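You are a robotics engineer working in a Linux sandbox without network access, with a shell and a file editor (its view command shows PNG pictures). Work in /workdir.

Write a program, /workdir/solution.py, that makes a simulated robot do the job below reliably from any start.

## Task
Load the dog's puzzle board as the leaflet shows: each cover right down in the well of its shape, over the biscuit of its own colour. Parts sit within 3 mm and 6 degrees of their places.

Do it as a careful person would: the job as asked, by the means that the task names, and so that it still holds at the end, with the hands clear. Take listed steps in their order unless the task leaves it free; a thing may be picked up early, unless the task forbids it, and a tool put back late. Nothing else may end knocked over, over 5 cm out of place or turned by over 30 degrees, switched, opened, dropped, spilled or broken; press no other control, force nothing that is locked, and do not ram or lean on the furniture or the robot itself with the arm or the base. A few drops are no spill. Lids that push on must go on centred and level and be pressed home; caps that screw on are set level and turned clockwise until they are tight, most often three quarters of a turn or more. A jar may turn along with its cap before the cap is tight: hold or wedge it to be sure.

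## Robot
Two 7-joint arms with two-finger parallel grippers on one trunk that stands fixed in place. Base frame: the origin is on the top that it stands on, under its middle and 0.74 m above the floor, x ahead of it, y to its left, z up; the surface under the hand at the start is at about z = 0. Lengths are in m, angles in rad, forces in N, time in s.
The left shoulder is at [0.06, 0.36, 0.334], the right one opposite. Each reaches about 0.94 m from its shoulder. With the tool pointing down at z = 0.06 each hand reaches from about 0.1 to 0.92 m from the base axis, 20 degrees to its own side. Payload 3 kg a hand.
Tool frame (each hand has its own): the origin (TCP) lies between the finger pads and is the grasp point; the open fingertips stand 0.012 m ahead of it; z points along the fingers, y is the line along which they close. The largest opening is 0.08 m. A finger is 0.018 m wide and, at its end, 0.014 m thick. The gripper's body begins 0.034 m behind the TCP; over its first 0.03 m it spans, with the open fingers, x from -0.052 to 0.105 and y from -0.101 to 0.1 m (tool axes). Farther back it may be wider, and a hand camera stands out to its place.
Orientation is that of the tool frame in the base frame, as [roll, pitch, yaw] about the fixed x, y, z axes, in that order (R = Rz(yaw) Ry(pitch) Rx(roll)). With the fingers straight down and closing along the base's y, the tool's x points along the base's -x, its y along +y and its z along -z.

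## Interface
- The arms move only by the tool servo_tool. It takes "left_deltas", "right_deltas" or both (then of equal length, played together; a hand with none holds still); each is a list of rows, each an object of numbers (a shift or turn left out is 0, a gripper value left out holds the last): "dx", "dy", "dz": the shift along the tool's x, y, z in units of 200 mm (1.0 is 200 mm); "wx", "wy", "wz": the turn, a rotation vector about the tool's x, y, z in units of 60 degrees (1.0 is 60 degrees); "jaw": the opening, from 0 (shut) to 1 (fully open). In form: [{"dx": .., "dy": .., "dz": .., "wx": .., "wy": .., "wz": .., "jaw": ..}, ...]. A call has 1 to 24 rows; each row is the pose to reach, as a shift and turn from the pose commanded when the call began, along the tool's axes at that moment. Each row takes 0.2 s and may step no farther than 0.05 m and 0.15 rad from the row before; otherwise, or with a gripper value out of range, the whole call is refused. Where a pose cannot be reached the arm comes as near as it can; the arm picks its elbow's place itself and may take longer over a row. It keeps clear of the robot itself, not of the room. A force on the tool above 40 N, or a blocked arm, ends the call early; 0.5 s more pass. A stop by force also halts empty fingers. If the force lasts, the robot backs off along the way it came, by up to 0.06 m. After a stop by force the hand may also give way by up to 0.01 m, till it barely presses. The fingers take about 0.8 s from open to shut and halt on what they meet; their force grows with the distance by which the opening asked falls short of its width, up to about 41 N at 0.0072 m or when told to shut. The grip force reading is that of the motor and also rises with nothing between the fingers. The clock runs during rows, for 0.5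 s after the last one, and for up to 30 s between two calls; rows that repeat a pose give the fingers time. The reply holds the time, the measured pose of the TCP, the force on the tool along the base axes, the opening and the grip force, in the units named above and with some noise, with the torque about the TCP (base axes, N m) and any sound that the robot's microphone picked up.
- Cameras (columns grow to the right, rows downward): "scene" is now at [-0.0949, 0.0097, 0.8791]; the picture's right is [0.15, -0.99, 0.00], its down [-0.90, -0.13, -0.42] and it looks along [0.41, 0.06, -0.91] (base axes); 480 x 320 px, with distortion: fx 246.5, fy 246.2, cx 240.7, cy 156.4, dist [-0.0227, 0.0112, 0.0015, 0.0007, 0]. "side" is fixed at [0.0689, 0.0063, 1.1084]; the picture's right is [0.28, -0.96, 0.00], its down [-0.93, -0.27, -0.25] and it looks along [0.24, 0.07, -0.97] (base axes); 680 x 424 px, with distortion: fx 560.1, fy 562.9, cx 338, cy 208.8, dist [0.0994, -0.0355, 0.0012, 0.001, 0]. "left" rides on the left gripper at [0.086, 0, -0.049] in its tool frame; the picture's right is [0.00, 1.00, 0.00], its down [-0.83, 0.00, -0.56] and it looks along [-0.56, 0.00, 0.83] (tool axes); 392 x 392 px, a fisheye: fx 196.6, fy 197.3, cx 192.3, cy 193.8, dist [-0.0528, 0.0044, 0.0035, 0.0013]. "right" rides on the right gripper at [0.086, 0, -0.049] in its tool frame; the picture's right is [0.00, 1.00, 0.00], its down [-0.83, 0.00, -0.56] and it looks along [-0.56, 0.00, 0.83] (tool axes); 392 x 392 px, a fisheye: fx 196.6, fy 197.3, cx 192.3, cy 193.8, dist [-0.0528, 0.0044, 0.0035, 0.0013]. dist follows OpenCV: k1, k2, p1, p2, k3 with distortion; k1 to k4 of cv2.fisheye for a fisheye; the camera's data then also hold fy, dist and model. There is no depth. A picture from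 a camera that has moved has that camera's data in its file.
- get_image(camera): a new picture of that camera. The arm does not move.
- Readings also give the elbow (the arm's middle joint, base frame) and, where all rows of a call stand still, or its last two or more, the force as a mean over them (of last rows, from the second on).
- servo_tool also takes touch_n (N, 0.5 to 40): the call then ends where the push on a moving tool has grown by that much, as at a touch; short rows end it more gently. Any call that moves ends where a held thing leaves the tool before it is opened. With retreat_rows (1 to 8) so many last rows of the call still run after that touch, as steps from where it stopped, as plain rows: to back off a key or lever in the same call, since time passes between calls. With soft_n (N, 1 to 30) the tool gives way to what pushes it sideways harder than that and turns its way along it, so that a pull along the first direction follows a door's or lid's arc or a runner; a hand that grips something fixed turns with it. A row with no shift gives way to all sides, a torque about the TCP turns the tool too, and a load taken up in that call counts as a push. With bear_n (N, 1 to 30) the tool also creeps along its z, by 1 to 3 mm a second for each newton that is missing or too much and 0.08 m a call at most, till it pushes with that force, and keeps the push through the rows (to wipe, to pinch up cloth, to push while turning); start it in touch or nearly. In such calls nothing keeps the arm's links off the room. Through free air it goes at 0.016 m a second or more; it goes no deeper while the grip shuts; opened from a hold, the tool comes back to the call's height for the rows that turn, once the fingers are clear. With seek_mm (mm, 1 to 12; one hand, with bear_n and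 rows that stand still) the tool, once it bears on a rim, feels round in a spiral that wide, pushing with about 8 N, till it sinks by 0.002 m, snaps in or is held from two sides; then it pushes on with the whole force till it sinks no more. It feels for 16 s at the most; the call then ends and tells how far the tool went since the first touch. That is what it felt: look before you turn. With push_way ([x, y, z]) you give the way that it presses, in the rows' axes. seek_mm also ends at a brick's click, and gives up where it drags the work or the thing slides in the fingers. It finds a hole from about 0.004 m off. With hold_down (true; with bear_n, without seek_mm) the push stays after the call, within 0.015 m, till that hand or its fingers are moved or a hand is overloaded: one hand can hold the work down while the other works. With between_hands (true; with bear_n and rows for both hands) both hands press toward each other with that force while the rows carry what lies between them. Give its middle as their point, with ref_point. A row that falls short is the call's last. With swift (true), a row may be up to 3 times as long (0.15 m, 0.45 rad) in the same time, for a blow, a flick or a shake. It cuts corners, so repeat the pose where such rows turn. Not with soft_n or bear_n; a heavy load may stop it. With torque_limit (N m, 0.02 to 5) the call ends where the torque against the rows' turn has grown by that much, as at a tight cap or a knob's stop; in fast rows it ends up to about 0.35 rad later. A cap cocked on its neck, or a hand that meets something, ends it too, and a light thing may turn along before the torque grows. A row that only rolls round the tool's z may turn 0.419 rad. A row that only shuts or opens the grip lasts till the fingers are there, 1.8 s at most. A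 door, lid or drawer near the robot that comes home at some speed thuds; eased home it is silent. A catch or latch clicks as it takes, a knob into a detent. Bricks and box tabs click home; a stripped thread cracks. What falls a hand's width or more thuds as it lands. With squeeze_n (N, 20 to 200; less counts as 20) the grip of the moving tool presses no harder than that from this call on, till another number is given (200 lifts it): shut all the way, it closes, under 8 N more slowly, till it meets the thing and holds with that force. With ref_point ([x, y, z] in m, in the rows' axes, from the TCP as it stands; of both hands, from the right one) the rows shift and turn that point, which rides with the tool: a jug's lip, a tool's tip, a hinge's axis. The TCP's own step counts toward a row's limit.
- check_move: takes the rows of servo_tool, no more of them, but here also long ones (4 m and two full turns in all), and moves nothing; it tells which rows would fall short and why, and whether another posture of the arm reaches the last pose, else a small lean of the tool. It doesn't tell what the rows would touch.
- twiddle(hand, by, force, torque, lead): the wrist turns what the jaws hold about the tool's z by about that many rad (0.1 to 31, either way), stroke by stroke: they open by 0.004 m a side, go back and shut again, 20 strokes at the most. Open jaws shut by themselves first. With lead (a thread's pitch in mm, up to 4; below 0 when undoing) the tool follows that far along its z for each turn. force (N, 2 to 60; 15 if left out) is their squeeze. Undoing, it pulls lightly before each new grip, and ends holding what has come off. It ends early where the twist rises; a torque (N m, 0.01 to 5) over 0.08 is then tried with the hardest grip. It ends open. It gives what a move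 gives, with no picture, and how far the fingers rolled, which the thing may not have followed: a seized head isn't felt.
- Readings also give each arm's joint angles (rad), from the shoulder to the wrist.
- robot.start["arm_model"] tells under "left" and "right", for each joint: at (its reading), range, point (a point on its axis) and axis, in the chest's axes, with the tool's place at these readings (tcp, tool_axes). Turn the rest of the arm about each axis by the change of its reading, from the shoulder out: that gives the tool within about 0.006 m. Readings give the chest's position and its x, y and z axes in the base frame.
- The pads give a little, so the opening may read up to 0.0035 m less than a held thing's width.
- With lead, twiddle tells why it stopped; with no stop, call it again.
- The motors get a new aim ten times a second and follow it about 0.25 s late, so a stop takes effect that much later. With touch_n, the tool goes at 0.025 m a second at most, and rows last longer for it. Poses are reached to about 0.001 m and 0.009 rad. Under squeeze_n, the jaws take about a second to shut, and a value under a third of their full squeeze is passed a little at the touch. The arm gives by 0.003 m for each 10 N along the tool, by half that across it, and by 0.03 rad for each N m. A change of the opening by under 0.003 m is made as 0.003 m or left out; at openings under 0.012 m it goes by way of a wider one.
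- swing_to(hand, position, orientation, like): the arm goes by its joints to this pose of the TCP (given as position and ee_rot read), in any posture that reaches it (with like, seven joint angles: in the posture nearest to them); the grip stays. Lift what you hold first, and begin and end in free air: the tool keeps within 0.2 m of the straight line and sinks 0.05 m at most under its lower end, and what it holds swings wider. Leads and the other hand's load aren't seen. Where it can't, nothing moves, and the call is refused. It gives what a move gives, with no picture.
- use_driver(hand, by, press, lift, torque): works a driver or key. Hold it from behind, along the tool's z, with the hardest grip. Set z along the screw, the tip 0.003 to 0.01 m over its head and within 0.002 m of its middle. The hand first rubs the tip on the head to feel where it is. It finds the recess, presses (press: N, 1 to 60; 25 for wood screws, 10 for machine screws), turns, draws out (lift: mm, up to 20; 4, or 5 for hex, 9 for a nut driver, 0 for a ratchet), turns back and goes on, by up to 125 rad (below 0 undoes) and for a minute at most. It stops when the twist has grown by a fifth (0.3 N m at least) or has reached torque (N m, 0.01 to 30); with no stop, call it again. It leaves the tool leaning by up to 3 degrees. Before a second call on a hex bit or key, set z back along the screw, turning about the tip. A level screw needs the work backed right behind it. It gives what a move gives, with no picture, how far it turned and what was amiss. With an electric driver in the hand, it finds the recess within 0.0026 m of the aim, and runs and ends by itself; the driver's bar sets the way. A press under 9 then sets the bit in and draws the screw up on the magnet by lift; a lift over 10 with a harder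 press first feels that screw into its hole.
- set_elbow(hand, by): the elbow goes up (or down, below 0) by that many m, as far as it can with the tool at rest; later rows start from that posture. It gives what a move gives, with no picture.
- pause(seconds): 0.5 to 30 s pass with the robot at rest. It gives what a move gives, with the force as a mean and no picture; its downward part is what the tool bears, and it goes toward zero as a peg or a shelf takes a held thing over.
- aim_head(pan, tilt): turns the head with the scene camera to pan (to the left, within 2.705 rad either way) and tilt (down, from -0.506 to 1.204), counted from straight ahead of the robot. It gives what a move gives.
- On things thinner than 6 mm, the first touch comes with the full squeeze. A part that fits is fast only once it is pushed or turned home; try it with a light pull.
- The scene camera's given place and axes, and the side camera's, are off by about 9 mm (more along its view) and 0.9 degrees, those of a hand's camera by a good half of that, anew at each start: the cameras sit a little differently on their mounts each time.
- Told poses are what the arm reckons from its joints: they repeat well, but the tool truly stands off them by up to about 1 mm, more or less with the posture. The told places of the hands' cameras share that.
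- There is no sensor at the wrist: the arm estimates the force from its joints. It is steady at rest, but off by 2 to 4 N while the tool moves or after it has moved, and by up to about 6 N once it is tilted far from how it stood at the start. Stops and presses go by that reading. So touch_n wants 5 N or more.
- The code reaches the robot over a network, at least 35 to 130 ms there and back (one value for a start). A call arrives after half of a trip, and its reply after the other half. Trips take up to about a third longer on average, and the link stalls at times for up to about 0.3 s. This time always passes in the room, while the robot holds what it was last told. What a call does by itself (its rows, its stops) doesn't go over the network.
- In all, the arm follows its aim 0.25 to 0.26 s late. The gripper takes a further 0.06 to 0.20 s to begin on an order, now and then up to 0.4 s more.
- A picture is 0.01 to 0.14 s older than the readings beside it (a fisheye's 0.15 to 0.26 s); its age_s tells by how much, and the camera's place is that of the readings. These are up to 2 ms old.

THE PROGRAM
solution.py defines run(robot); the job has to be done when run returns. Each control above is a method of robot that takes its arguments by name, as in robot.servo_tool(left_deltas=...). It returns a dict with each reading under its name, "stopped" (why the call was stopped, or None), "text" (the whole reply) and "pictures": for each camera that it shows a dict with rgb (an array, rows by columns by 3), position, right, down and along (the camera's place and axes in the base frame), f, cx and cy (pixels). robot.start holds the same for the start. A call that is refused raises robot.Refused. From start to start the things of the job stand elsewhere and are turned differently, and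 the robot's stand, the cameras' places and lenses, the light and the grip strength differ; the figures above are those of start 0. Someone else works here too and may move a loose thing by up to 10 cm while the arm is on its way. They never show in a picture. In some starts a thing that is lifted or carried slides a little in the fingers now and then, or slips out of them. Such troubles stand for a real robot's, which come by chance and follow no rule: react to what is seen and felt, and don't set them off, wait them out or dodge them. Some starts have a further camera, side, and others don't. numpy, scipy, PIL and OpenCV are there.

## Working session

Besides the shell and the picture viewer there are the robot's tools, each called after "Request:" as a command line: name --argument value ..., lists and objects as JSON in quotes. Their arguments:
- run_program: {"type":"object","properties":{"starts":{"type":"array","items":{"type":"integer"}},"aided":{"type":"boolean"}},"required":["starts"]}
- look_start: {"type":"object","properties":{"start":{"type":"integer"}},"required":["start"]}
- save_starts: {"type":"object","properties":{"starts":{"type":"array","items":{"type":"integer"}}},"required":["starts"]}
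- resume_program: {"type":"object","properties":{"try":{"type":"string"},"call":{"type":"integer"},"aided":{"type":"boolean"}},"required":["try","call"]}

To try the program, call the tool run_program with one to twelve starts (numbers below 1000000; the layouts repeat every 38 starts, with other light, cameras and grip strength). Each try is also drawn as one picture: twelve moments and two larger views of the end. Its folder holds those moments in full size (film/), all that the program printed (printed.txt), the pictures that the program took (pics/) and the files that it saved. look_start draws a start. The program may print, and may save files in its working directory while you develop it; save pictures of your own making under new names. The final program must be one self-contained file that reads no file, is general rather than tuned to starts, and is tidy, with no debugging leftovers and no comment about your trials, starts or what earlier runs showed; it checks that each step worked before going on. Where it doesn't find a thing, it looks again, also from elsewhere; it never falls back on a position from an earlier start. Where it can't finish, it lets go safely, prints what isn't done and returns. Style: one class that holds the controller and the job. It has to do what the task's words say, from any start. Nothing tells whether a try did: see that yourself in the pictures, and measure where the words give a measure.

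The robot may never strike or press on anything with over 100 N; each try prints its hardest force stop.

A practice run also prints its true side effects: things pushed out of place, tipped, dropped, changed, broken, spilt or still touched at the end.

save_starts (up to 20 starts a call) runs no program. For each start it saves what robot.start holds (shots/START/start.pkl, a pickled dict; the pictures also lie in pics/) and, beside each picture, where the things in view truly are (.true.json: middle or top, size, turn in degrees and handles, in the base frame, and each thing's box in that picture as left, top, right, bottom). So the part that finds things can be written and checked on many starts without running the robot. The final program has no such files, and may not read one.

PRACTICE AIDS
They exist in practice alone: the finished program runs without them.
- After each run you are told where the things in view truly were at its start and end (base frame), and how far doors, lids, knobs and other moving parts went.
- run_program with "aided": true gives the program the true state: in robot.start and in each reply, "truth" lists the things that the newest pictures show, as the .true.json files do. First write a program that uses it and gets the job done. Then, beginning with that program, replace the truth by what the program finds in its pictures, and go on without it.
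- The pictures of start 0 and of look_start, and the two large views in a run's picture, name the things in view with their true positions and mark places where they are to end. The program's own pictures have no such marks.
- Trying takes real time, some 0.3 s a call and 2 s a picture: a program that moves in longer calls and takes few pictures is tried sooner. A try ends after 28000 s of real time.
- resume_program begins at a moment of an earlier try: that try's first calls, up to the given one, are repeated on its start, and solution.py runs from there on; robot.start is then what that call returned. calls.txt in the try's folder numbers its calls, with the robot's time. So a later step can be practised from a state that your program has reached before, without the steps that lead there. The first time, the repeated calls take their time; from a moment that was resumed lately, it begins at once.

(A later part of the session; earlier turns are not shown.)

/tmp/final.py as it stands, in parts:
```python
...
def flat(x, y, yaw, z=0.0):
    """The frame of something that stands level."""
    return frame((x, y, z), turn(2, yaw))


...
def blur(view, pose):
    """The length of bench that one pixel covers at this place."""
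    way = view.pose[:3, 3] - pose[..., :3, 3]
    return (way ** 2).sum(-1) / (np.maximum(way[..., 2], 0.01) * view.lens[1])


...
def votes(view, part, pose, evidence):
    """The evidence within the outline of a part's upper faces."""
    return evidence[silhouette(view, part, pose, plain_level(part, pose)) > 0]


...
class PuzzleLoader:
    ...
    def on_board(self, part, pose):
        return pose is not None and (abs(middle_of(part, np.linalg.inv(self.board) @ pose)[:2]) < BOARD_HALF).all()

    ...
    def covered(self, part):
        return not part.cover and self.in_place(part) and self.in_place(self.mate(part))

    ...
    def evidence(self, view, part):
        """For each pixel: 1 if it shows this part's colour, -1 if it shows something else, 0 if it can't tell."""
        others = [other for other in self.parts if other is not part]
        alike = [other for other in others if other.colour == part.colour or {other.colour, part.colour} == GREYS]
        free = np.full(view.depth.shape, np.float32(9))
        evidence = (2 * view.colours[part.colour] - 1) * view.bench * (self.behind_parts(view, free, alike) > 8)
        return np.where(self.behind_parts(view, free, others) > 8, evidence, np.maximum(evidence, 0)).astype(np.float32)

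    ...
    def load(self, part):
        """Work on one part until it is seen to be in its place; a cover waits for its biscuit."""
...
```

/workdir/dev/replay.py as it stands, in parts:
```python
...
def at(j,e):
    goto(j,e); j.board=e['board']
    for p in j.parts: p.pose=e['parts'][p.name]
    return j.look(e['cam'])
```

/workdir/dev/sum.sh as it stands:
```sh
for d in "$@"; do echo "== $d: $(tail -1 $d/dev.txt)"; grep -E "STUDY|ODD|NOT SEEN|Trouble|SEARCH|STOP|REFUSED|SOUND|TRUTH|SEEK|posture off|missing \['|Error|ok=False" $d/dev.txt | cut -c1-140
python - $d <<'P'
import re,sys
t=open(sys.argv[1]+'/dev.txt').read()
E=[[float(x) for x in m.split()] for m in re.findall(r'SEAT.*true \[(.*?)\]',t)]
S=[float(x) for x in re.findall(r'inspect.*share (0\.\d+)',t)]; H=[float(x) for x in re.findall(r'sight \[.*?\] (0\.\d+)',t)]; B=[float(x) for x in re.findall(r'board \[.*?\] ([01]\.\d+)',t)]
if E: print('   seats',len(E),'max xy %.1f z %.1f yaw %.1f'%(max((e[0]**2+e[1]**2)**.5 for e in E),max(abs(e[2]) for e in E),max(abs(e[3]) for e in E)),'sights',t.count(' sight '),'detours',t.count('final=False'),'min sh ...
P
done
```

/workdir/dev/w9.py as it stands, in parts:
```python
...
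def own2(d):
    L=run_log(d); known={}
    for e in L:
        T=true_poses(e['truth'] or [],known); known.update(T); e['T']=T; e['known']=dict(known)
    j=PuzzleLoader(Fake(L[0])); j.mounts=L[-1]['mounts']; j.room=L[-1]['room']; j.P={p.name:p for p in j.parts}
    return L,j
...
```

Request:
run_program --starts '[141,142,143]' --aided true

```text
start 141: the program ran to its end; ended at 501 s after 404 calls; force stops 0; side effects: none; picture: runs/035_start141/film.png
truly, at the start (base frame, m): puzzle board middle [0.385, -0.005, 0.013], turned -88.0 degrees; bone biscuit middle [0.2, -0.231, 0.008], turned -79.0 degrees; round cover middle [0.42, 0.202, 0.028], turned -88.0 degrees; bone biscuit middle [0.176, 0.088, 0.008], turned 68.0 degrees; square cover middle [0.355, -0.271, 0.028], turned -52.0 degrees; bone biscuit middle [0.166, -0.314, 0.008], turned -51.0 degrees; six-sided cover middle [0.402, 0.299, 0.028], turned -93.0 degrees; bone biscuit middle [0.234, -0.117, 0.008], turned 157.0 degrees; three-sided cover middle [0.39, -0.445, 0.028], turned 144.0 degrees; bone biscuit middle [0.249, 0.223, 0.008], turned -27.0 degrees; five-sided cover middle [0.407, 0.463, 0.028], turned 64.0 degrees; leaflet middle [0.619, 0.007, 0.133], turned -90.0 degrees; dog toys carton middle [0.615, 0.45, 0.045], turned -93.0 degrees; dog leads carton middle [0.62, -0.44, 0.045], turned -88.0 degrees
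truly, at the end (base frame, m): puzzle board middle [0.384, -0.005, 0.013], turned -88.0 degrees; bone biscuit middle [0.431, 0.099, 0.016], turned -88.0 degrees; round cover middle [0.431, 0.098, 0.044], turned -171.0 degrees; bone biscuit middle [0.435, -0.004, 0.016], turned 92.0 degrees; square cover middle [0.434, -0.004, 0.044], turned 2.0 degrees; bone biscuit middle [0.437, -0.104, 0.016], turned 91.0 degrees; six-sided cover middle [0.438, -0.106, 0.044], turned -148.0 degrees; bone biscuit middle [0.321, 0.055, 0.016], turned -89.0 degrees; three-sided cover middle [0.315, 0.042, 0.044], turned 151.0 degrees; bone biscuit middle [0.334, -0.067, 0.016], turned -87.0 degrees; five-sided cover middle [0.338, -0.068, 0.044], turned -88.0 degrees
Trouble: the left hand met something above the black biscuit
Trouble: the left hand met something above the black biscuit
Trouble: it can't be made out how the black biscuit lies
Trouble: the left hand met something above the black biscuit
Trouble: the left hand met something above the black biscuit
Trouble: the left hand met something above the black biscuit
Trouble: it can't be made out how the black biscuit lies
The board is loaded.
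cpu 42 calls 404 pics 54

start 142: the program ran to its end; ended at 461 s after 394 calls; force stops 0; side effects: none; picture: runs/035_start142/film.png
truly, at the start (base frame, m): puzzle board middle [0.373, -0.106, 0.013], turned -85.0 degrees; bone biscuit middle [0.416, -0.422, 0.008], turned -140.0 degrees; round cover middle [0.449, 0.126, 0.028], turned -98.0 degrees; bone biscuit middle [0.311, 0.165, 0.008], turned -164.0 degrees; square cover middle [0.377, -0.346, 0.028], turned -63.0 degrees; bone biscuit middle [0.318, -0.566, 0.008], turned -125.0 degrees; six-sided cover middle [0.367, 0.237, 0.028], turned -96.0 degrees; bone biscuit middle [0.274, -0.369, 0.008], turned 138.0 degrees; three-sided cover middle [0.4, -0.509, 0.028], turned 100.0 degrees; bone biscuit middle [0.131, 0.141, 0.008], turned 125.0 degrees; five-sided cover middle [0.244, 0.304, 0.028], turned -139.0 degrees; leaflet middle [0.621, -0.095, 0.133], turned -90.0 degrees; dog toys carton middle [0.565, 0.35, 0.045], turned -93.0 degrees; dog leads carton middle [0.57, -0.54, 0.045], turned -88.0 degrees
truly, at the end (base frame, m): puzzle board middle [0.372, -0.105, 0.013], turned -85.0 degrees; bone biscuit middle [0.414, 0.0, 0.016], turned -85.0 degrees; round cover middle [0.413, 0.001, 0.044], turned 178.0 degrees; bone biscuit middle [0.423, -0.102, 0.016], turned -85.0 degrees; square cover middle [0.423, -0.101, 0.044], turned -175.0 degrees; bone biscuit middle [0.432, -0.203, 0.016], turned -84.0 degrees; six-sided cover middle [0.432, -0.203, 0.044], turned -145.0 degrees; bone biscuit middle [0.305, -0.051, 0.016], turned 95.0 degrees; three-sided cover middle [0.301, -0.063, 0.044], turned 155.0 degrees; bone biscuit middle [0.327, -0.171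, 0.016], turned -85.0 degrees; five-sided cover middle [0.328, -0.173, 0.044], turned -157.0 degrees
The board is loaded.
cpu 22 calls 394 pics 50

start 143: the program ran to its end; ended at 440 s after 348 calls; force stops 0; side effects: none; picture: runs/035_start143/film.png
truly, at the start (base frame, m): puzzle board middle [0.446, 0.061, 0.013], turned -93.0 degrees; bone biscuit middle [0.244, -0.142, 0.008], turned -70.0 degrees; round cover middle [0.441, 0.29, 0.028], turned -73.0 degrees; bone biscuit middle [0.327, 0.276, 0.008], turned -82.0 degrees; square cover middle [0.515, -0.161, 0.028], turned 178.0 degrees; bone biscuit middle [0.195, -0.253, 0.008], turned 78.0 degrees; six-sided cover middle [0.443, 0.397, 0.028], turned 87.0 degrees; bone biscuit middle [0.334, -0.201, 0.008], turned 33.0 degrees; three-sided cover middle [0.441, -0.279, 0.028], turned -143.0 degrees; bone biscuit middle [0.367, 0.279, 0.008], turned -92.0 degrees; five-sided cover middle [0.457, 0.521, 0.028], turned -57.0 degrees; leaflet middle [0.689, 0.077, 0.133], turned -94.0 degrees; dog toys carton middle [0.665, 0.5, 0.045], turned -93.0 degrees; dog leads carton middle [0.67, -0.39, 0.045], turned -88.0 degrees
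truly, at the end (base frame, m): puzzle board middle [0.446, 0.061, 0.013], turned -93.0 degrees; bone biscuit middle [0.502, 0.161, 0.016], turned -93.0 degrees; round cover middle [0.501, 0.161, 0.044], turned -171.0 degrees; bone biscuit middle [0.496, 0.058, 0.016], turned -94.0 degrees; square cover middle [0.496, 0.058, 0.044], turned 87.0 degrees; bone biscuit middle [0.492, -0.043, 0.016], turned 87.0 degrees; six-sided cover middle [0.491, -0.044, 0.044], turned -33.0 degrees; bone biscuit middle [0.388, 0.124, 0.016], turned -93.0 degrees; three-sided cover middle [0.381, 0.113, 0.044], turned 147.0 degrees; bone biscuit middle [0.392, 0.003, 0.016], turned -93.0 degrees; five-sided cover middle [0.389, 0.001, 0.044], turned 123.0 degrees
Trouble: it found no way there; nothing moved
The board is loaded.
cpu 24 calls 348 pics 47
```

```bash
cd /workdir && cp dev/final_033.py solution.py && head -60 runs/035_start141/dev.txt | cut -c1-190; echo ...; bash dev/sum.sh runs/035_start142 runs/035_start143; grep -B3 -A3 REFUSED runs/035_start143/dev.txt | cut -c1-220; grep "down:" runs/035_start142/dev.txt | cut -c1-120
```

```text
   survey: missing [] [0.3 0.4] [0.2 2.5]
[28] t=37 black biscuit left final=False cost 6.4 lean -34 w18 sh16
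   [35] TRUTH moved red cover 82 mm from [ 0.355 -0.271  0.   ] to [ 0.284 -0.229  0.   ] turn -2 tilt 0
   [35] p7 inspect share 0.78 err [-0.7  0.7  0.  -0.4] tilt 0
[35] t=51 black biscuit left final=False cost 8.4 lean -34 w36 sh10
   [39] p8 inspect share 0.75 err [-0.8  0.1  0.   0.5] tilt 0
   [44] down: left 20.6 [-0.5, 0.3, 1.0] opening 0.0558
Trouble: the left hand met something above the black biscuit
   [49] TRUTH moved red cover 4 mm from [ 0.284 -0.229  0.   ] to [ 0.286 -0.225  0.   ] turn 0 tilt 0
[49] t=67 black biscuit left final=False cost 8.4 lean -34 w36 sh10
   [54] p10 inspect share 0.71 err [-0.4  0.3  0.   0.1] tilt 0
   [58] down: left 19.5 [-0.6, 0.4, -1.6] opening 0.0558
Trouble: the left hand met something above the black biscuit
   [63] p11 STUDY black biscuit was 0 est tilt 0 true 0 [ 0.166 -0.314  0.008] err [-0.4  0.3  0.2] best 0.92
Trouble: it can't be made out how the black biscuit lies
[63] t=89 black biscuit left final=False cost 8.2 lean -34 w36 sh10
   [68] p12 inspect share 0.74 err [-0.5  0.3  0.   1.6] tilt 0
   [72] down: left 17.6 [-1.0, 0.2, 1.2] opening 0.0558
Trouble: the left hand met something above the black biscuit
   [77] TRUTH moved red cover 4 mm from [ 0.289 -0.223  0.   ] to [ 0.293 -0.221  0.   ] turn 1 tilt 0
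[77] t=111 black biscuit left final=False cost 8.3 lean -34 w36 sh10
   [82] p14 inspect share 0.72 err [-0.7 -0.1  0.   1.7] tilt 0
   [86] down: left 16.5 [-0.7, 0.7, 1.9] opening 0.0558
Trouble: the left hand met something above the black biscuit
[91] t=132 black biscuit left final=False cost 8.4 lean -34 w36 sh10
   [96] p16 inspect share 0.77 err [-0.7  0.4  0.   0. ] tilt 0
   [100] down: left 16.2 [-0.9, 0.6, 1.6] opening 0.0558
Trouble: the left hand met something above the black biscuit
   [105] p17 STUDY black biscuit was 0 est tilt 0 true 0 [ 0.166 -0.314  0.008] err [-0.7  0.4  0.2] best 0.93
Trouble: it can't be made out how the black biscuit lies
[105] t=154 black biscuit left final=False cost 8.2 lean -34 w36 sh10
   [110] p18 inspect share 0.73 err [-0.5  0.5  0.   0.9] tilt 0
   [123] down: left 19.4 [-0.4, 2.0, 2.5] opening 0.0357
   [127] TRUTH moved red cover 12 mm from [ 0.295 -0.219  0.   ] to [ 0.307 -0.216  0.   ] turn 3 tilt 0
   [127] p19 inspect share 0.78 err [-0.1  0.7  0.   0. ] tilt 0
[127] t=183 black biscuit left final=True cost 3.6 lean 0 w18 sh0
   [131] p20 inspect share 0.85 err [0.4 2.  0.  0.2] tilt 0
   [143] p21 sight [-0.4 -0.1  0.9 -0.9 -0.3] 0.71 board [-1.  -0.8] 0.96 true [ 1.3 -0.5  0.2 -0.2] 0
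   [145] down: left 2.1 [-0.2, 0.1, 0.4] opening 0.0168
   [149] p22 inspect SEAT est [-0.3  1.9 -0.  -0.4] ok=True true [-0.5  1.2  0.  -1. ] share 0.71 err [-0.6  0.3 -0.   0.3] tilt 0
[149] t=209 red biscuit right final=True cost 1.2 lean 0 w18 sh0
   [157] p23 inspect share 0.77 err [ 0.2  1.   0.  -0.5] tilt 0
   [169] p24 sight [-0.5  0.1 -0.3  0.3  0.2] 0.84 board [0.9 0.3] 0.96 true [-0.1  0.8 -0.3 -0.2] 0
   [171] down: left 3.4 [-0.4, 0.3, 0.4] opening 0.0168
   [175] p25 inspect SEAT est [ 0.4 -0.1  0.   0.3] ok=True true [ 1.  -0.7  0.   0. ] share 0.76 err [0.  0.5 0.  0.1] tilt 0
[175] t=238 green biscuit left final=False cost 3.3 lean -15 w18 sh0
   [182] p26 inspect share 0.81 err [-0.1  1.1  0.   0.5] tilt 0
   [189] down: left 1.8 [-0.3, -0.3, 0.5] opening 0.0171
   [193] p27 inspect share 0.86 err [-1.1 -0.2  0.  -0.1] tilt 0
[193] t=264 green biscuit left final=True cost 1.1 lean 0 w18 sh0
   [197] p28 inspect share 0.85 err [-1.2 -0.3  0.   0.1] tilt 0
   [211] p29 sight [-0.7 -0.3  1.6 -1.1  0.1] 0.75 board [-0.6 -0.4] 0.94 true [-0.3 -0.2  1.4 -0.1] 0
   [213] down: left 3.1 [-0.4, 0.2, 1.2] opening 0.0165
   [217] p30 inspect SEAT est [-0.5  0.6 -0.  -0.1] ok=True true [0.6 0.3 0.  0. ] share 0.8 err [-0.8 -0.2 -0.  -0.4] tilt 0
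[217] t=288 white biscuit right final=True cost 1.2 lean 0 w18 sh0
   [224] p31 inspect share 0.77 err [0.9 0.6 0.  0. ] tilt 0
   [237] p32 sight [-0.3  0.1 -0.9  0.6  0.4] 0.79 board [0.6 0.5] 0.92 true [ 0.8  0.7 -0.1 -0.1] 1
   [239] down: left 3.9 [-1.1, 1.1, 0.0] opening 0.0171
   [243] p33 inspect SEAT est [ 0.1 -0.1  0.   0.8] ok=True true [-0.1 -0.2  0.   0. ] share 0.81 err [0.7 0.9 0.  0.6] tilt 0
[243] t=318 yellow biscuit left final=True cost 1.2 lean 0 w18 sh0
...
== runs/035_start142: The board is loaded.
   survey: missing ['black biscuit'] [ 1.1 -0.1] [-0.6  1.5]
   [64] SEARCH black biscuit 8 pics [ 0.319 -0.564  0.   ] [ 0.318 -0.566  0.   ]
   seats 10 max xy 1.8 z 0.0 yaw 1.0 sights 10 detours 2 min shares 0.66 0.73 0.88 None 0
== runs/035_start143: The board is loaded.
   [32] REFUSED swing_to it found no way there; nothing moved {'position': [0.19, -0.26, 0.07], 'like': [1.14, 0.61, 0.19, 2.07, -0.18, 0.22
Trouble: it found no way there; nothing moved
   seats 10 max xy 1.5 z 0.0 yaw 1.0 sights 10 detours 5 min shares 0.69 0.63 0.94 None 0
   survey: missing [] [ 0.6 -0.3] [ 6.3 -0.7]
[27] t=38 black biscuit left final=False cost 3.7 lean 15 w18 sh0
   [32] REFUSED swing_to it found no way there; nothing moved {'position': [0.19, -0.26, 0.07], 'like': [1.14, 0.61, 0.19, 2.07, -0.18, 0.22, -3.25]}
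Trouble: it found no way there; nothing moved
[35] t=54 black biscuit left final=False cost 3.8 lean -15 w36 sh0
   [40] p8 inspect share 0.73 err [0.3 0.5 0.  0.4] tilt 0
   [85] down: left 3.0 [-1.0, -1.3, 1.4] opening 0.0172
   [107] down: left 3.0 [0.4, -1.2, 3.1] opening 0.0172
   [135] down: left 2.1 [0.3, -2.4, 2.0] opening 0.0359
   [155] down: left 2.9 [0.5, -1.7, 1.8] opening 0.0172
   [179] down: left 2.9 [1.1, -0.7, 2.3] opening 0.0172
   [230] down: left 1.5 [0.7, 0.8, 1.5] opening 0.0172
   [251] down: left 3.7 [-0.4, 0.2, 2.4] opening 0.0172
   [280] down: left 3.7 [-0.3, -1.3, 2.6] opening 0.0211
   [307] down: left 3.3 [-1.0, 1.0, 1.5] opening 0.0211
   [327] down: left 2.6 [0.3, 0.6, 1.3] opening 0.0211
   [357] down: left 4.1 [0.9, -2.6, 1.9] opening 0.0211
   [386] down: left 3.4 [0.7, -1.0, 2.4] opening 0.0211
```

```bash
cd /workdir && export OMP_NUM_THREADS=1 && cat dev/ld.py && cat > dev/q1.py <<'E'
exec(open('/workdir/dev/ld.py').read())
L=pickle.load(open('/workdir/runs/035_start141/log.pkl','rb'))
for i in range(6,21):
    e=L[i]; p=e['parts']['red cover']; t=[x for x in e['truth'] or [] if x['name']=='square cover']
    print(i,e['cam'],e['tag'][1:3],'believed',None if p is None else p[:3,3].round(3),'true',t and t[0]['centre'], e['state']['left_position'],e['state']['left_ee_rot'])
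E
python dev/q1.py; python - <<'E'
import re
rows=[l.split() for l in open('/workdir/runs/034_start142/calls.txt')]
t=0; out=[]
for n,tt,_,name in rows:
    tt=float(tt); out.append((int(n),name,round(tt-t,1))); t=tt
s=''
for n,name,d in out:
    if name=='swing_to': s+='' if s.endswith('~') else ' ~'
    elif name=='get_image': s+=f' PIC{n}\n'
    elif name=='servo_tool': s+=f' {d}'
    elif name=='check_move': s+=' chk'
print(s)
E
```

```text
import glob,sys,pickle
sys.path.insert(0,'/workdir/dev')
exec(''.join(open(f).read() for f in sorted(glob.glob('/workdir/src/*.py'))))
np.set_printoptions(precision=3,suppress=True,linewidth=160)
6 right ['look', 'survey'] believed None true [0.355, -0.271, 0.028] [0.4813, 0.3593, 0.5987] [-3.14, 0.002, 3.142]
7 left ['look', 'inspect'] believed [ 0.354 -0.268  0.   ] true [0.284, -0.229, 0.028] [0.1737, -0.3069, 0.0683] [3.141, 0.595, 0.499]
8 left ['look', 'inspect'] believed [ 0.354 -0.268  0.   ] true [0.284, -0.229, 0.028] [0.1743, -0.3088, 0.0684] [-3.141, 0.595, 0.464]
9 scene ['look', 'overlook'] believed [ 0.354 -0.268  0.   ] true [0.286, -0.225, 0.028] [0.4823, 0.3593, 0.5986] [-3.14, -0.004, 3.136]
10 left ['look', 'inspect'] believed [ 0.354 -0.268  0.   ] true [0.286, -0.225, 0.028] [0.1745, -0.3088, 0.0685] [3.14, 0.597, 0.48]
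11 scene ['look', 'overlook'] believed [ 0.354 -0.268  0.   ] true [0.289, -0.223, 0.028] [0.4815, 0.3589, 0.5984] [-3.142, 0.002, -3.138]
12 left ['look', 'inspect'] believed [ 0.354 -0.268  0.   ] true [0.289, -0.223, 0.028] [0.1749, -0.3083, 0.0679] [-3.14, 0.59, 0.475]
13 scene ['look', 'overlook'] believed [ 0.354 -0.268  0.   ] true [0.293, -0.221, 0.028] [0.4817, 0.3601, 0.5991] [-3.14, 0.0, -3.14]
14 left ['look', 'inspect'] believed [ 0.354 -0.268  0.   ] true [0.293, -0.221, 0.028] [0.1745, -0.309, 0.0679] [-3.14, 0.592, 0.503]
15 scene ['look', 'overlook'] believed [ 0.354 -0.268  0.   ] true [0.294, -0.22, 0.028] [0.4815, 0.3601, 0.599] [-3.138, 0.0, 3.14]
16 left ['look', 'inspect'] believed [ 0.354 -0.268  0.   ] true [0.294, -0.22, 0.028] [0.174, -0.3084, 0.0681] [-3.141, 0.588, 0.499]
17 scene ['look', 'overlook'] believed [ 0.354 -0.268  0.   ] true [0.295, -0.219, 0.028] [0.4819, 0.3597, 0.5982] [-3.14, 0.0, 3.14]
18 left ['look', 'inspect'] believed [ 0.354 -0.268  0.   ] true [0.295, -0.219, 0.028] [0.174, -0.3087, 0.0683] [-3.136, 0.592, 0.475]
19 left ['look', 'inspect'] believed [ 0.354 -0.268  0.   ] true [0.307, -0.216, 0.028] [0.1594, -0.1638, 0.0846] [-3.138, 0.603, -0.309]
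20 left ['look', 'inspect'] believed [ 0.354 -0.268  0.   ] true [0.307, -0.216, 0.028] [0.1485, -0.1603, 0.071] [3.139, -0.002, -1.695]
 1.2 ~ 0.9 ~ PIC6
 ~ PIC9
 ~ PIC12
 ~ PIC15
 ~ PIC21
 ~ PIC25
 ~ PIC28
 ~ PIC32
 ~ PIC38
 ~ PIC41
 ~ PIC47
 ~ PIC53
 ~ PIC56
 ~ PIC59
 ~ PIC64
 1.5 ~ PIC68
 1.1 chk 1.9 1.6 1.1 ~ PIC83
 1.2 1.9 1.0 1.1 PIC89
 1.3 ~ PIC93
 1.0 chk 1.9 1.5 1.2 ~ PIC105
 1.1 2.0 1.1 1.1 PIC111
 2.7 ~ PIC116
 1.1 chk 2.1 1.5 1.2 ~ 3.1 0.9 1.1 PIC139
 1.4 ~ PIC143
 1.0 chk 1.9 1.6 1.1 ~ PIC153
 1.1 1.9 1.2 1.3 PIC159
 1.3 ~ PIC163
 1.0 chk 1.9 1.5 1.2 ~ PIC177
 1.1 2.0 0.9 1.2 PIC183
 1.7 ~ PIC190
 1.0 chk 1.9 2.1 1.1 ~ PIC228
 1.1 2.0 1.4 1.2 PIC234
 1.4 ~ PIC241
 1.3 chk 2.9 1.6 1.1 ~ PIC257
 1.1 2.0 0.9 1.1 PIC263
 2.3 ~ PIC271
 1.2 chk 2.1 1.5 1.2 ~ PIC285
 1.2 2.0 0.9 1.2 PIC291
 1.2 ~ PIC295
 1.0 chk 2.1 1.5 1.2 ~ PIC305
 1.1 1.9 1.0 1.1 PIC311
 1.2 ~ PIC318
 1.7 chk 1.9 1.7 1.2 ~ PIC335
 1.1 1.9 1.2 1.1 PIC341
 1.1 ~ PIC346
 1.0 chk 2.1 1.4 1.1 ~ PIC364
 1.1 2.0 0.9 1.1 PIC370
 ~ PIC374
```

```bash
cd /workdir && export OMP_NUM_THREADS=1 && cat dev/w9.py | head -40; ls runs/035_start141/pics | grep png | head -24 | tr '\n' ' '; python - <<'E'
import cv2,glob,numpy as np
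f=sorted(glob.glob('/workdir/runs/035_start141/pics/*_scene.png'))[2]; g=[x for x in sorted(glob.glob('/workdir/runs/035_start141/pics/*_left.png'))][5]
a=cv2.resize(cv2.imread(f),None,fx=2,fy=2,interpolation=cv2.INTER_CUBIC); b=cv2.resize(cv2.imread(g),(640,640))
cv2.imwrite('/workdir/v/q141.png',np.hstack([a,b])); print(f,g)
E
```

```text
exec(open('/workdir/dev/replay.py').read())
def own2(d):
    L=run_log(d); known={}
    for e in L:
        T=true_poses(e['truth'] or [],known); known.update(T); e['T']=T; e['known']=dict(known)
    j=PuzzleLoader(Fake(L[0])); j.mounts=L[-1]['mounts']; j.room=L[-1]['room']; j.P={p.name:p for p in j.parts}
    return L,j
if __name__=='__main__':
    L,j=own2('runs/018_start103'); ims=[]
    e=L[2]; v=at(j,e); p=j.P['white cover']; ev=j.evidence(v,p)
    f=j.fit_part(v,p,p.pose,ev); print(f.share,f.hits,f.merit,np.round(j.tool('left'),2))
    F=j.odd_fits(v,p,p.pose,ev); print([(round(np.degrees(tilt(f.pose))),round(f.share,2),int(f.hits)) for f in F])
    ims.append(cv2.resize(v.rgb.astype(np.uint8),(500,500))); ims.append(crop(v,middle_of(p,p.pose),125,2,[(edges_px(v,p,p.pose,2),(255,0,0)),(edges_px(v,p,f.pose,2),(0,255,255))]))
    montage(ims,2)
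000_left.png 000_right.png 000_scene.png 000_side.png 007_scene.png 012_left.png 015_left.png 019_left.png 026_right.png 030_right.png 034_right.png 043_left.png 048_left.png 060_scene.png 067_left.png 078_scene.png 085_left.png 095_scene.png 101_left.png 112_scene.png 118_left.png 128_scene.png 134_left.png 153_left.png /workdir/runs/035_start141/pics/060_scene.png /workdir/runs/035_start141/pics/048_left.png
```

View /workdir/v/q141.png

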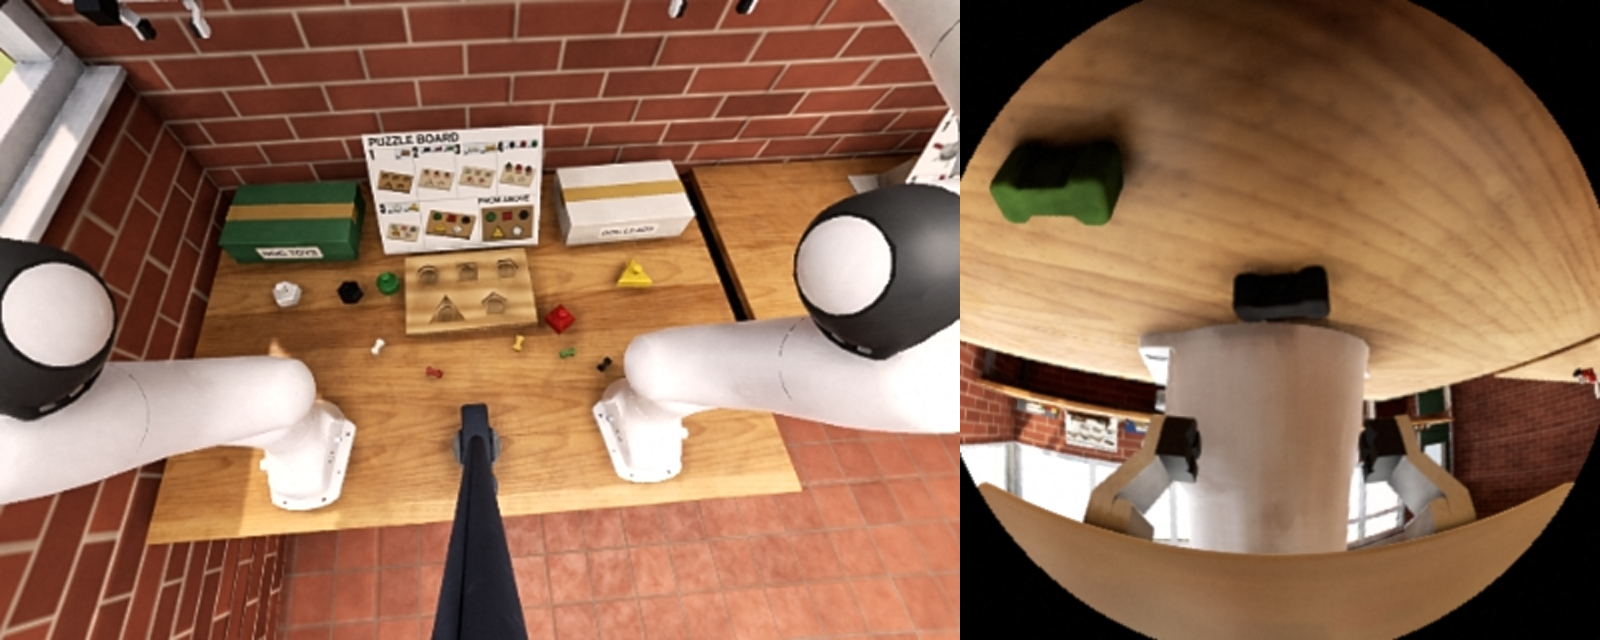

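```bash
cd /workdir && export OMP_NUM_THREADS=1 && cat dev/replay.py | head -50; ls -d runs/*/log.pkl | wc -l; ls -d runs/*/log.pkl | cut -d/ -f2 | tr '\n' ' '
```

```text
exec(open('/workdir/dev/v2.py').read().rsplit("\nif __name__",1)[0])
np.set_printoptions(precision=1,suppress=True,linewidth=170)
LIM=pickle.load(open('/workdir/shots/0/start.pkl','rb'))['arm_model']
class Fake:
    Refused=KeyError
    def __init__(s,e): s.e=e; s.start=dict(e['state'],arm_model=LIM)
    def pause(s,**k): return s.e['state']
    def get_image(s,camera): return dict(pictures={camera:s.e['pic']})
def perr(p,A,T):
    d=np.r_[1000*(A-T)[:3,3],0 if p.sides==ROUND else np.degrees(wrap(heading(A)-heading(T),2*np.pi/p.sides))]; return d
def job_for(L):
    K={}
    for e in L[::-1]: K.update(e['T'])
    j=PuzzleLoader(Fake(L[0])); j.mounts=L[0]['m']; j.board=L[0]['b']; toys=K['dog toys carton']
    j.room=[K['leaflet']@flat(0,-.0885,0),toys,K.get('dog leads carton',flat(.005,-.89,0)@toys)]; j.P={p.name:p for p in j.parts}
    return j
def goto(j,e):
    j.robot.e=e; j.state=e['state']
    j.held=e['held'] and SimpleNamespace(hand=e['cam'],part=j.P[e['held'][0]],pose=e['held'][1])
def edges_px(v,p,T,k=2): return project(v,apply(T,seen_edges(p,(np.linalg.inv(T)@v.pose)[:3,3])[0][::k]))
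def show(j,v,p,T,est,label,size=240,ev=None):
    P=T[:3,3]+UP*p.middle[2]; half=int(np.linalg.norm(np.vstack(outlines(v,p,T))-project(v,P[None]),axis=1).max()*1.5)
    lines=[(edges_px(v,p,T,3),(255,0,0))]+([(edges_px(v,p,est,2),(0,255,255))] if est is not None else [])
    k=max(1,round(size/2/half)); a=cv2.resize(crop(v,P,half,k,lines),(size,size),interpolation=cv2.INTER_AREA)
    w=SimpleNamespace(**vars(v)); w.rgb=np.dstack([127+127*(j.evidence(v,p) if ev is None else ev)]*3)
    b=cv2.resize(crop(w,P,half,k,lines[:1],1),(size,size)); cv2.putText(a,label,(3,14),0,.45,(255,255,255)); return np.vstack([a,b])
def own(s):
    L=run_log(s); known={}
    for e in L:
        T=true_poses(e['truth'] or [],known); known.update(T); e['T']=T; e['known']=dict(known); e['m']=L[-1]['mounts']; e['b']=L[min(8,len(L)-1)]['board']
    j=job_for(L); return L,j
def at(j,e):
    goto(j,e); j.board=e['board']
    for p in j.parts: p.pose=e['parts'][p.name]
    return j.look(e['cam'])
59
004_start0 005_start0 007_start21 008_start21 009_start21 010_start21 012_start0 012_start27 013_start37 016_start46 016_start62 016_start65 016_start66 016_start69 016_start72 017_start101 017_start102 017_start103 017_start104 018_start103 019_start103 020_start102 020_start104 021_start103 021_start105 021_start106 021_start107 021_start62 021_start65 022_start103 023_start108 023_start109 023_start110 023_start111 023_start62 023_start65 024_start112 024_start113 025_start114 025_start115 026_start116 026_start117 026_start118 026_start119 027_start120 027_start121 027_start122 027_start123 028_start120 028_start121 030_start124 031_start126 031_start127 032_start126 032_start127 032_start129 035_start141 035_start142 035_start143 
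```

```bash
cd /workdir && export OMP_NUM_THREADS=1 && cat > dev/q2.py <<'E'
exec(open('/workdir/dev/w9.py').read().split("if __name__")[0])
rows=[]
for d in sorted(glob.glob('runs/0[123]*/log.pkl'))[2:]:
    d=d[:-8]
    try: L,j=own2(d)
    except Exception as e: continue
    if not L[-1]['room'] or not L[-1]['truth']: continue
    for i,e in enumerate(L):
        if e['cam']!='scene': continue
        if e['board'] is None:
            if len(L)<9: continue
            e=dict(e,board=L[8]['board'],parts=L[8]['parts'],known=L[7]['known'] if np.allclose([L[7]['known'].get(k,v) for k,v in L[0]['known'].items() if '/' not in k],[v for k,v in L[0]['known'].items() if '/' not in k],atol=.004) else L[0]['known'])
        try: v=at(j,e)
        except Exception as x: continue
        for p in j.parts:
            if p.pose is None or p.name not in e['known'] or j.covered(p): continue
            off=np.linalg.norm((p.pose-e['known'][p.name])[:2,3]); ev=j.evidence(v,p); s=votes(v,p,p.pose,ev)
            if len(s): rows.append((d[5:],i,p.name,p.cover,off,len(s),float(s.mean()),float(blur(v,p.pose))))
            if not j.on_board(p,p.pose):
                for a in np.arange(6)*1.05:
                    q=flat(.07*np.cos(a),.07*np.sin(a),0)@p.pose; s=votes(v,p,q,ev)
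                    if len(s) and not j.on_board(p,q): rows.append((d[5:],i,p.name,p.cover,-1,len(s),float(s.mean()),float(blur(v,q))))
pickle.dump(rows,open('/tmp/q2.pkl','wb'))
for cover in (True,False):
    for label,sel in (('there',lambda o:0<=o<.012),('gone (fake)',lambda o:o<0),('gone (real)',lambda o:o>.04)):
        R=[r for r in rows if r[3]==cover and sel(r[4])]; A=np.array([r[5:] for r in R])
        if len(R): print('cover' if cover else 'biscuit',label,len(R),'px',np.percentile(A[:,0],[0,5,50]),'mean',np.percentile(A[:,1],[0,1,5,50,95]).round(2).tolist(),'blur mm',(1000*np.percentile(A[:,2],[0,50,95,100])).round(1),'<-.8:',(A[:,1]<-.8).mean().round(3),'<-.9:',(A[:,1]<-.9).mean().round(3))
print([r for r in rows if r[0].startswith('035_start141') and r[2]=='red cover' and r[4]>.04][:2])
for r in rows:
    if 0<=r[4]<.012 and r[6]<-.7: print(r[:3],round(r[4],3),r[5],round(r[6],2))
E
python dev/q2.py 2>&1 | tail -40
```

```text
cover there 1873 px [ 96. 105. 157.] mean [0.04, 0.4, 0.71, 0.97, 1.0] blur mm [3.8 5.3 6.5 7.5] <-.8: 0.0 <-.9: 0.0
cover gone (fake) 8189 px [ 90. 107. 159.] mean [-1.0, -1.0, -1.0, -0.91, -0.31] blur mm [3.8 5.6 6.9 8.1] <-.8: 0.672 <-.9: 0.529
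cover gone (real) 7 px [108. 108. 108.] mean [-1.0, -1.0, -1.0, -1.0, -0.87] blur mm [4.1 6.2 6.2 6.2] <-.8: 1.0 <-.9: 0.857
biscuit there 1335 px [23. 28. 40.] mean [-1.0, -0.39, -0.22, 0.72, 0.97] blur mm [3.7 4.8 6.1 7.1] <-.8: 0.001 <-.9: 0.001
biscuit gone (fake) 2744 px [23. 30. 40.] mean [-1.0, -1.0, -1.0, -1.0, 0.0] blur mm [3.6 4.8 5.9 7.6] <-.8: 0.827 <-.9: 0.804
biscuit gone (real) 21 px [33. 33. 41.] mean [-1.0, -1.0, -1.0, -1.0, 0.0] blur mm [4.2 5.  5.4 5.9] <-.8: 0.667 <-.9: 0.667
[('035_start141', 9, 'red cover', True, np.float64(0.08057024727951484), 108, -0.9985526204109192, 0.006158386600010006), ('035_start141', 11, 'red cover', True, np.float64(0.07917957711479383), 108, -0.998446524143219, 0.006158386600010006)]
('027_start120', 191, 'red biscuit') 0.001 42 -1.0
('027_start123', 52, 'green biscuit') 0.001 34 -0.89
```

```bash
cd /workdir && sed -n '191,196p;241,247p;318,323p' runs/034_start142/calls.txt && cat > solution.py <<'E'
def run(robot):
    print(robot.start["stopped"], robot.start["text"][:700])
E
```

```text
191 227.8 s servo_tool
192 227.9 s check_move
193 229.8 s servo_tool
194 231.9 s servo_tool
195 233.0 s servo_tool
196 234.0 s swing_to
241 279.6 s get_image
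242 280.9 s servo_tool
243 280.9 s check_move
244 283.8 s servo_tool
245 285.4 s servo_tool
246 286.5 s servo_tool
247 287.3 s swing_to
318 370.3 s get_image
319 372.0 s servo_tool
320 372.1 s check_move
321 374.0 s servo_tool
322 375.7 s servo_tool
323 376.9 s servo_tool
```

Request:
resume_program --try "034_start142" --call 244

```text
start 142: the program ran to its end; ended at 284 s after 0 calls; force stops 1, the hardest at 40 N; side effects: none; picture: runs/036_start142/film.png
truly, at the start (base frame, m): puzzle board middle [0.373, -0.106, 0.013], turned -85.0 degrees; bone biscuit middle [0.416, -0.422, 0.008], turned -140.0 degrees; round cover middle [0.449, 0.126, 0.028], turned -98.0 degrees; bone biscuit middle [0.311, 0.165, 0.008], turned -164.0 degrees; square cover middle [0.377, -0.346, 0.028], turned -63.0 degrees; bone biscuit middle [0.318, -0.566, 0.008], turned -125.0 degrees; six-sided cover middle [0.367, 0.237, 0.028], turned -96.0 degrees; bone biscuit middle [0.274, -0.369, 0.008], turned 138.0 degrees; three-sided cover middle [0.4, -0.509, 0.028], turned 100.0 degrees; bone biscuit middle [0.131, 0.141, 0.008], turned 125.0 degrees; five-sided cover middle [0.244, 0.304, 0.028], turned -139.0 degrees; leaflet middle [0.621, -0.095, 0.133], turned -90.0 degrees; dog toys carton middle [0.565, 0.35, 0.045], turned -93.0 degrees; dog leads carton middle [0.57, -0.54, 0.045], turned -88.0 degrees
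truly, at the end (base frame, m): puzzle board middle [0.373, -0.105, 0.013], turned -85.0 degrees; bone biscuit middle [0.413, 0.0, 0.016], turned -85.0 degrees; round cover middle [0.449, 0.126, 0.028], turned -98.0 degrees; bone biscuit middle [0.422, -0.102, 0.016], turned -85.0 degrees; square cover middle [0.377, -0.346, 0.028], turned -63.0 degrees; bone biscuit middle [0.431, -0.204, 0.016], turned -85.0 degrees; six-sided cover middle [0.367, 0.237, 0.028], turned -96.0 degrees; bone biscuit middle [0.306, -0.051, 0.016], turned 95.0 degrees; three-sided cover middle [0.4, -0.509, 0.028], turned 100.0 degrees; bone biscuit middle [0.326, -0.171, 0.016], turned -85.0 degrees; five-sided cover middle [0.244, 0.304, 0.028], turned -139.0 degrees; dog toys carton middle [0.565, 0.35, 0.045], turned -93.0 degrees; leaflet middle [0.621, -0.095, 0.133], turned -90.0 degrees
None t: 283.8
left_position: [0.4819, 0.3596, 0.5986]
left_ee_rot: [3.138, 0.002, 3.141]
left_contact_force: [0.6, 0.9, 1.5]
left_moment: [-0.17, -0.02, -0.02]
left_opening: 0.0218
left_grip_force: 0.1
left_joint angles: [0.01, -0.351, -0.005, 1.751, -0.005, 1.74, 0.003]
left_elbow: [0.0288, 0.361, 0.659]
right_position: [0.3679, 0.2364, 0.0499]
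right_ee_rot: [-3.141, -0.003, -2.729]
right_contact_force: [0.8, -1.8, 3.0]
right_moment: [0.12, 0.14, 0.02]
right_opening: 0.0421
right_grip_force: 0.1
right_joint angles: [1.011, 0.77, 0.093, 1.696, -0.098, 0.682, 0.742]
right_elbow: [0.2019, -0.1202, 0.504]
right joints allow a turn about the tool's z of: [1.745, -4.887]
chest position: [-0.0001, -0.0
```

Request:
resume_program --try "034_start142" --call 194

```text
start 142: the program ran to its end; ended at 232 s after 0 calls; force stops 1, the hardest at 40 N; side effects: dp treat3 is still touched; picture: runs/037_start142/film.png
truly, at the start (base frame, m): puzzle board middle [0.373, -0.106, 0.013], turned -85.0 degrees; bone biscuit middle [0.416, -0.422, 0.008], turned -140.0 degrees; round cover middle [0.449, 0.126, 0.028], turned -98.0 degrees; bone biscuit middle [0.311, 0.165, 0.008], turned -164.0 degrees; square cover middle [0.377, -0.346, 0.028], turned -63.0 degrees; bone biscuit middle [0.318, -0.566, 0.008], turned -125.0 degrees; six-sided cover middle [0.367, 0.237, 0.028], turned -96.0 degrees; bone biscuit middle [0.274, -0.369, 0.008], turned 138.0 degrees; three-sided cover middle [0.4, -0.509, 0.028], turned 100.0 degrees; bone biscuit middle [0.131, 0.141, 0.008], turned 125.0 degrees; five-sided cover middle [0.244, 0.304, 0.028], turned -139.0 degrees; leaflet middle [0.621, -0.095, 0.133], turned -90.0 degrees; dog toys carton middle [0.565, 0.35, 0.045], turned -93.0 degrees; dog leads carton middle [0.57, -0.54, 0.045], turned -88.0 degrees
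truly, at the end (base frame, m): puzzle board middle [0.373, -0.105, 0.013], turned -85.0 degrees; bone biscuit middle [0.413, 0.0, 0.016], turned -85.0 degrees; round cover middle [0.449, 0.126, 0.028], turned -98.0 degrees; bone biscuit middle [0.422, -0.102, 0.016], turned -85.0 degrees; square cover middle [0.377, -0.346, 0.028], turned -63.0 degrees; bone biscuit middle [0.431, -0.204, 0.016], turned -85.0 degrees; six-sided cover middle [0.367, 0.237, 0.028], turned -96.0 degrees; bone biscuit middle [0.274, -0.369, 0.008], turned 138.0 degrees; three-sided cover middle [0.4, -0.509, 0.028], turned 100.0 degrees; bone biscuit middle [0.326, -0.171, 0.016], turned -85.0 degrees; five-sided cover middle [0.244, 0.304, 0.028], turned -139.0 degrees; dog leads carton middle [0.57, -0.54, 0.045], turned -88.0 degrees; leaflet middle [0.621, -0.095, 0.133], turned -90.0 degrees
None t: 231.9
left_position: [0.2742, -0.3694, 0.0208]
left_ee_rot: [-3.142, 0.002, 2.403]
left_contact_force: [0.9, 1.1, 1.7]
left_mean force: [0.99, 1.04, 1.7]
left_moment: [-0.28, 0.03, 0.04]
left_opening: 0.0172
left_grip_force: 17.0
left_joint angles: [0.717, 1.461, 1.103, 1.059, -1.232, 1.225, 0.953]
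left_elbow: [0.2519, 0.0949, 0.3321]
right_position: [0.4812, -0.36, 0.5987]
right_ee_rot: [-3.141, 0.002, -3.138]
right_contact_force: [-0.5, -0.9, 0.4]
right_mean force: [-0.48, -0.81, 0.35]
right_moment: [0.01, 0.01, -0.01]
right_opening: 0.0218
right_grip_force: 0.1
right_joint angles: [0.002, -0.353, -0.002, 1.754, -0.002, 1.738, -0.003]
right_elbow: [0.028, -0.3602, 0.6589]
left joints al
```

```bash
cd /workdir && sed -n '131,139p' runs/034_start142/calls.txt; grep -n "" runs/035_start142/dev.txt | sed -n '1,40p' | grep -E "t=" | cut -c1-120
```

```text
131 157.7 s swing_to
132 158.6 s swing_to
133 159.6 s swing_to
134 160.5 s swing_to
135 163.6 s servo_tool
136 164.5 s servo_tool
137 165.6 s servo_tool
138 166.7 s pause
139 166.7 s get_image
3:[64] t=85 black biscuit right final=True cost 1.7 lean 0 w18 sh0
8:[89] t=113 red biscuit right final=True cost 1.2 lean 0 w18 sh0
13:[111] t=139 green biscuit right final=False cost 8.1 lean -15 w36 sh10
17:[139] t=172 green biscuit right final=True cost 0.7 lean 0 w18 sh0
22:[159] t=194 white biscuit right final=True cost 3.0 lean 0 w18 sh0
27:[183] t=222 yellow biscuit left final=False cost 3.7 lean -15 w18 sh0
31:[234] t=282 yellow biscuit left final=True cost 0.8 lean 0 w18 sh0
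36:[255] t=303 black cover right final=True cost 1.3 lean 0 w22 sh0
```

Request:
resume_program --try "034_start142" --call 135

```text
start 142: the program ran to its end; ended at 164 s after 0 calls; force stops 0; side effects: dp treat0 is still touched; picture: runs/038_start142/film.png
truly, at the start (base frame, m): puzzle board middle [0.373, -0.106, 0.013], turned -85.0 degrees; bone biscuit middle [0.416, -0.422, 0.008], turned -140.0 degrees; round cover middle [0.449, 0.126, 0.028], turned -98.0 degrees; bone biscuit middle [0.311, 0.165, 0.008], turned -164.0 degrees; square cover middle [0.377, -0.346, 0.028], turned -63.0 degrees; bone biscuit middle [0.318, -0.566, 0.008], turned -125.0 degrees; six-sided cover middle [0.367, 0.237, 0.028], turned -96.0 degrees; bone biscuit middle [0.274, -0.369, 0.008], turned 138.0 degrees; three-sided cover middle [0.4, -0.509, 0.028], turned 100.0 degrees; bone biscuit middle [0.131, 0.141, 0.008], turned 125.0 degrees; five-sided cover middle [0.244, 0.304, 0.028], turned -139.0 degrees; leaflet middle [0.621, -0.095, 0.133], turned -90.0 degrees; dog toys carton middle [0.565, 0.35, 0.045], turned -93.0 degrees; dog leads carton middle [0.57, -0.54, 0.045], turned -88.0 degrees
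truly, at the end (base frame, m): puzzle board middle [0.373, -0.105, 0.013], turned -85.0 degrees; bone biscuit middle [0.309, 0.14, 0.008], turned -50.0 degrees; round cover middle [0.449, 0.126, 0.028], turned -98.0 degrees; bone biscuit middle [0.422, -0.102, 0.016], turned -85.0 degrees; square cover middle [0.377, -0.346, 0.028], turned -63.0 degrees; bone biscuit middle [0.431, -0.204, 0.016], turned -85.0 degrees; six-sided cover middle [0.367, 0.237, 0.028], turned -96.0 degrees; bone biscuit middle [0.274, -0.369, 0.008], turned 138.0 degrees; three-sided cover middle [0.4, -0.509, 0.028], turned 100.0 degrees; bone biscuit middle [0.131, 0.141, 0.008], turned 125.0 degrees; five-sided cover middle [0.244, 0.304, 0.028], turned -139.0 degrees; dog toys carton middle [0.565, 0.35, 0.045], turned -93.0 degrees; leaflet middle [0.621, -0.095, 0.133], turned -90.0 degrees
stopped in row 11 (right hand): the force on the tool changed by as much as was asked; the commanded pose now lies on the row's line, as far along as the tool got t: 163.6
left_position: [0.4818, 0.3598, 0.5988]
left_ee_rot: [3.14, 0.0, 3.14]
left_contact_force: [0.9, 1.0, 1.8]
left_moment: [-0.22, -0.08, -0.06]
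left_opening: 0.08
left_grip_force: 0.1
left_joint angles: [-0.007, -0.349, 0.005, 1.749, 0.002, 1.742, -0.003]
left_elbow: [0.0289, 0.3589, 0.6589]
right_position: [0.3036, 0.1328, 0.0174]
right_ee_rot: [-3.141, 0.266, -2.229]
right_contact_force: [-0.5, -1.8, 2.8]
right_moment: [0.08, 0.05, 0.09]
right_opening: 0.0359
right_grip_force: 16.8
right_joint angles: [1.223, 0.595, -0.11, 2.321, -0.077, -0.031, 0.305]
right_elbow: [0.152, -0.1332, 0.5501]
right joints allow a turn about the tool's z of: [2.793, -4.887]
chest position: [-0.0001, -0.
```

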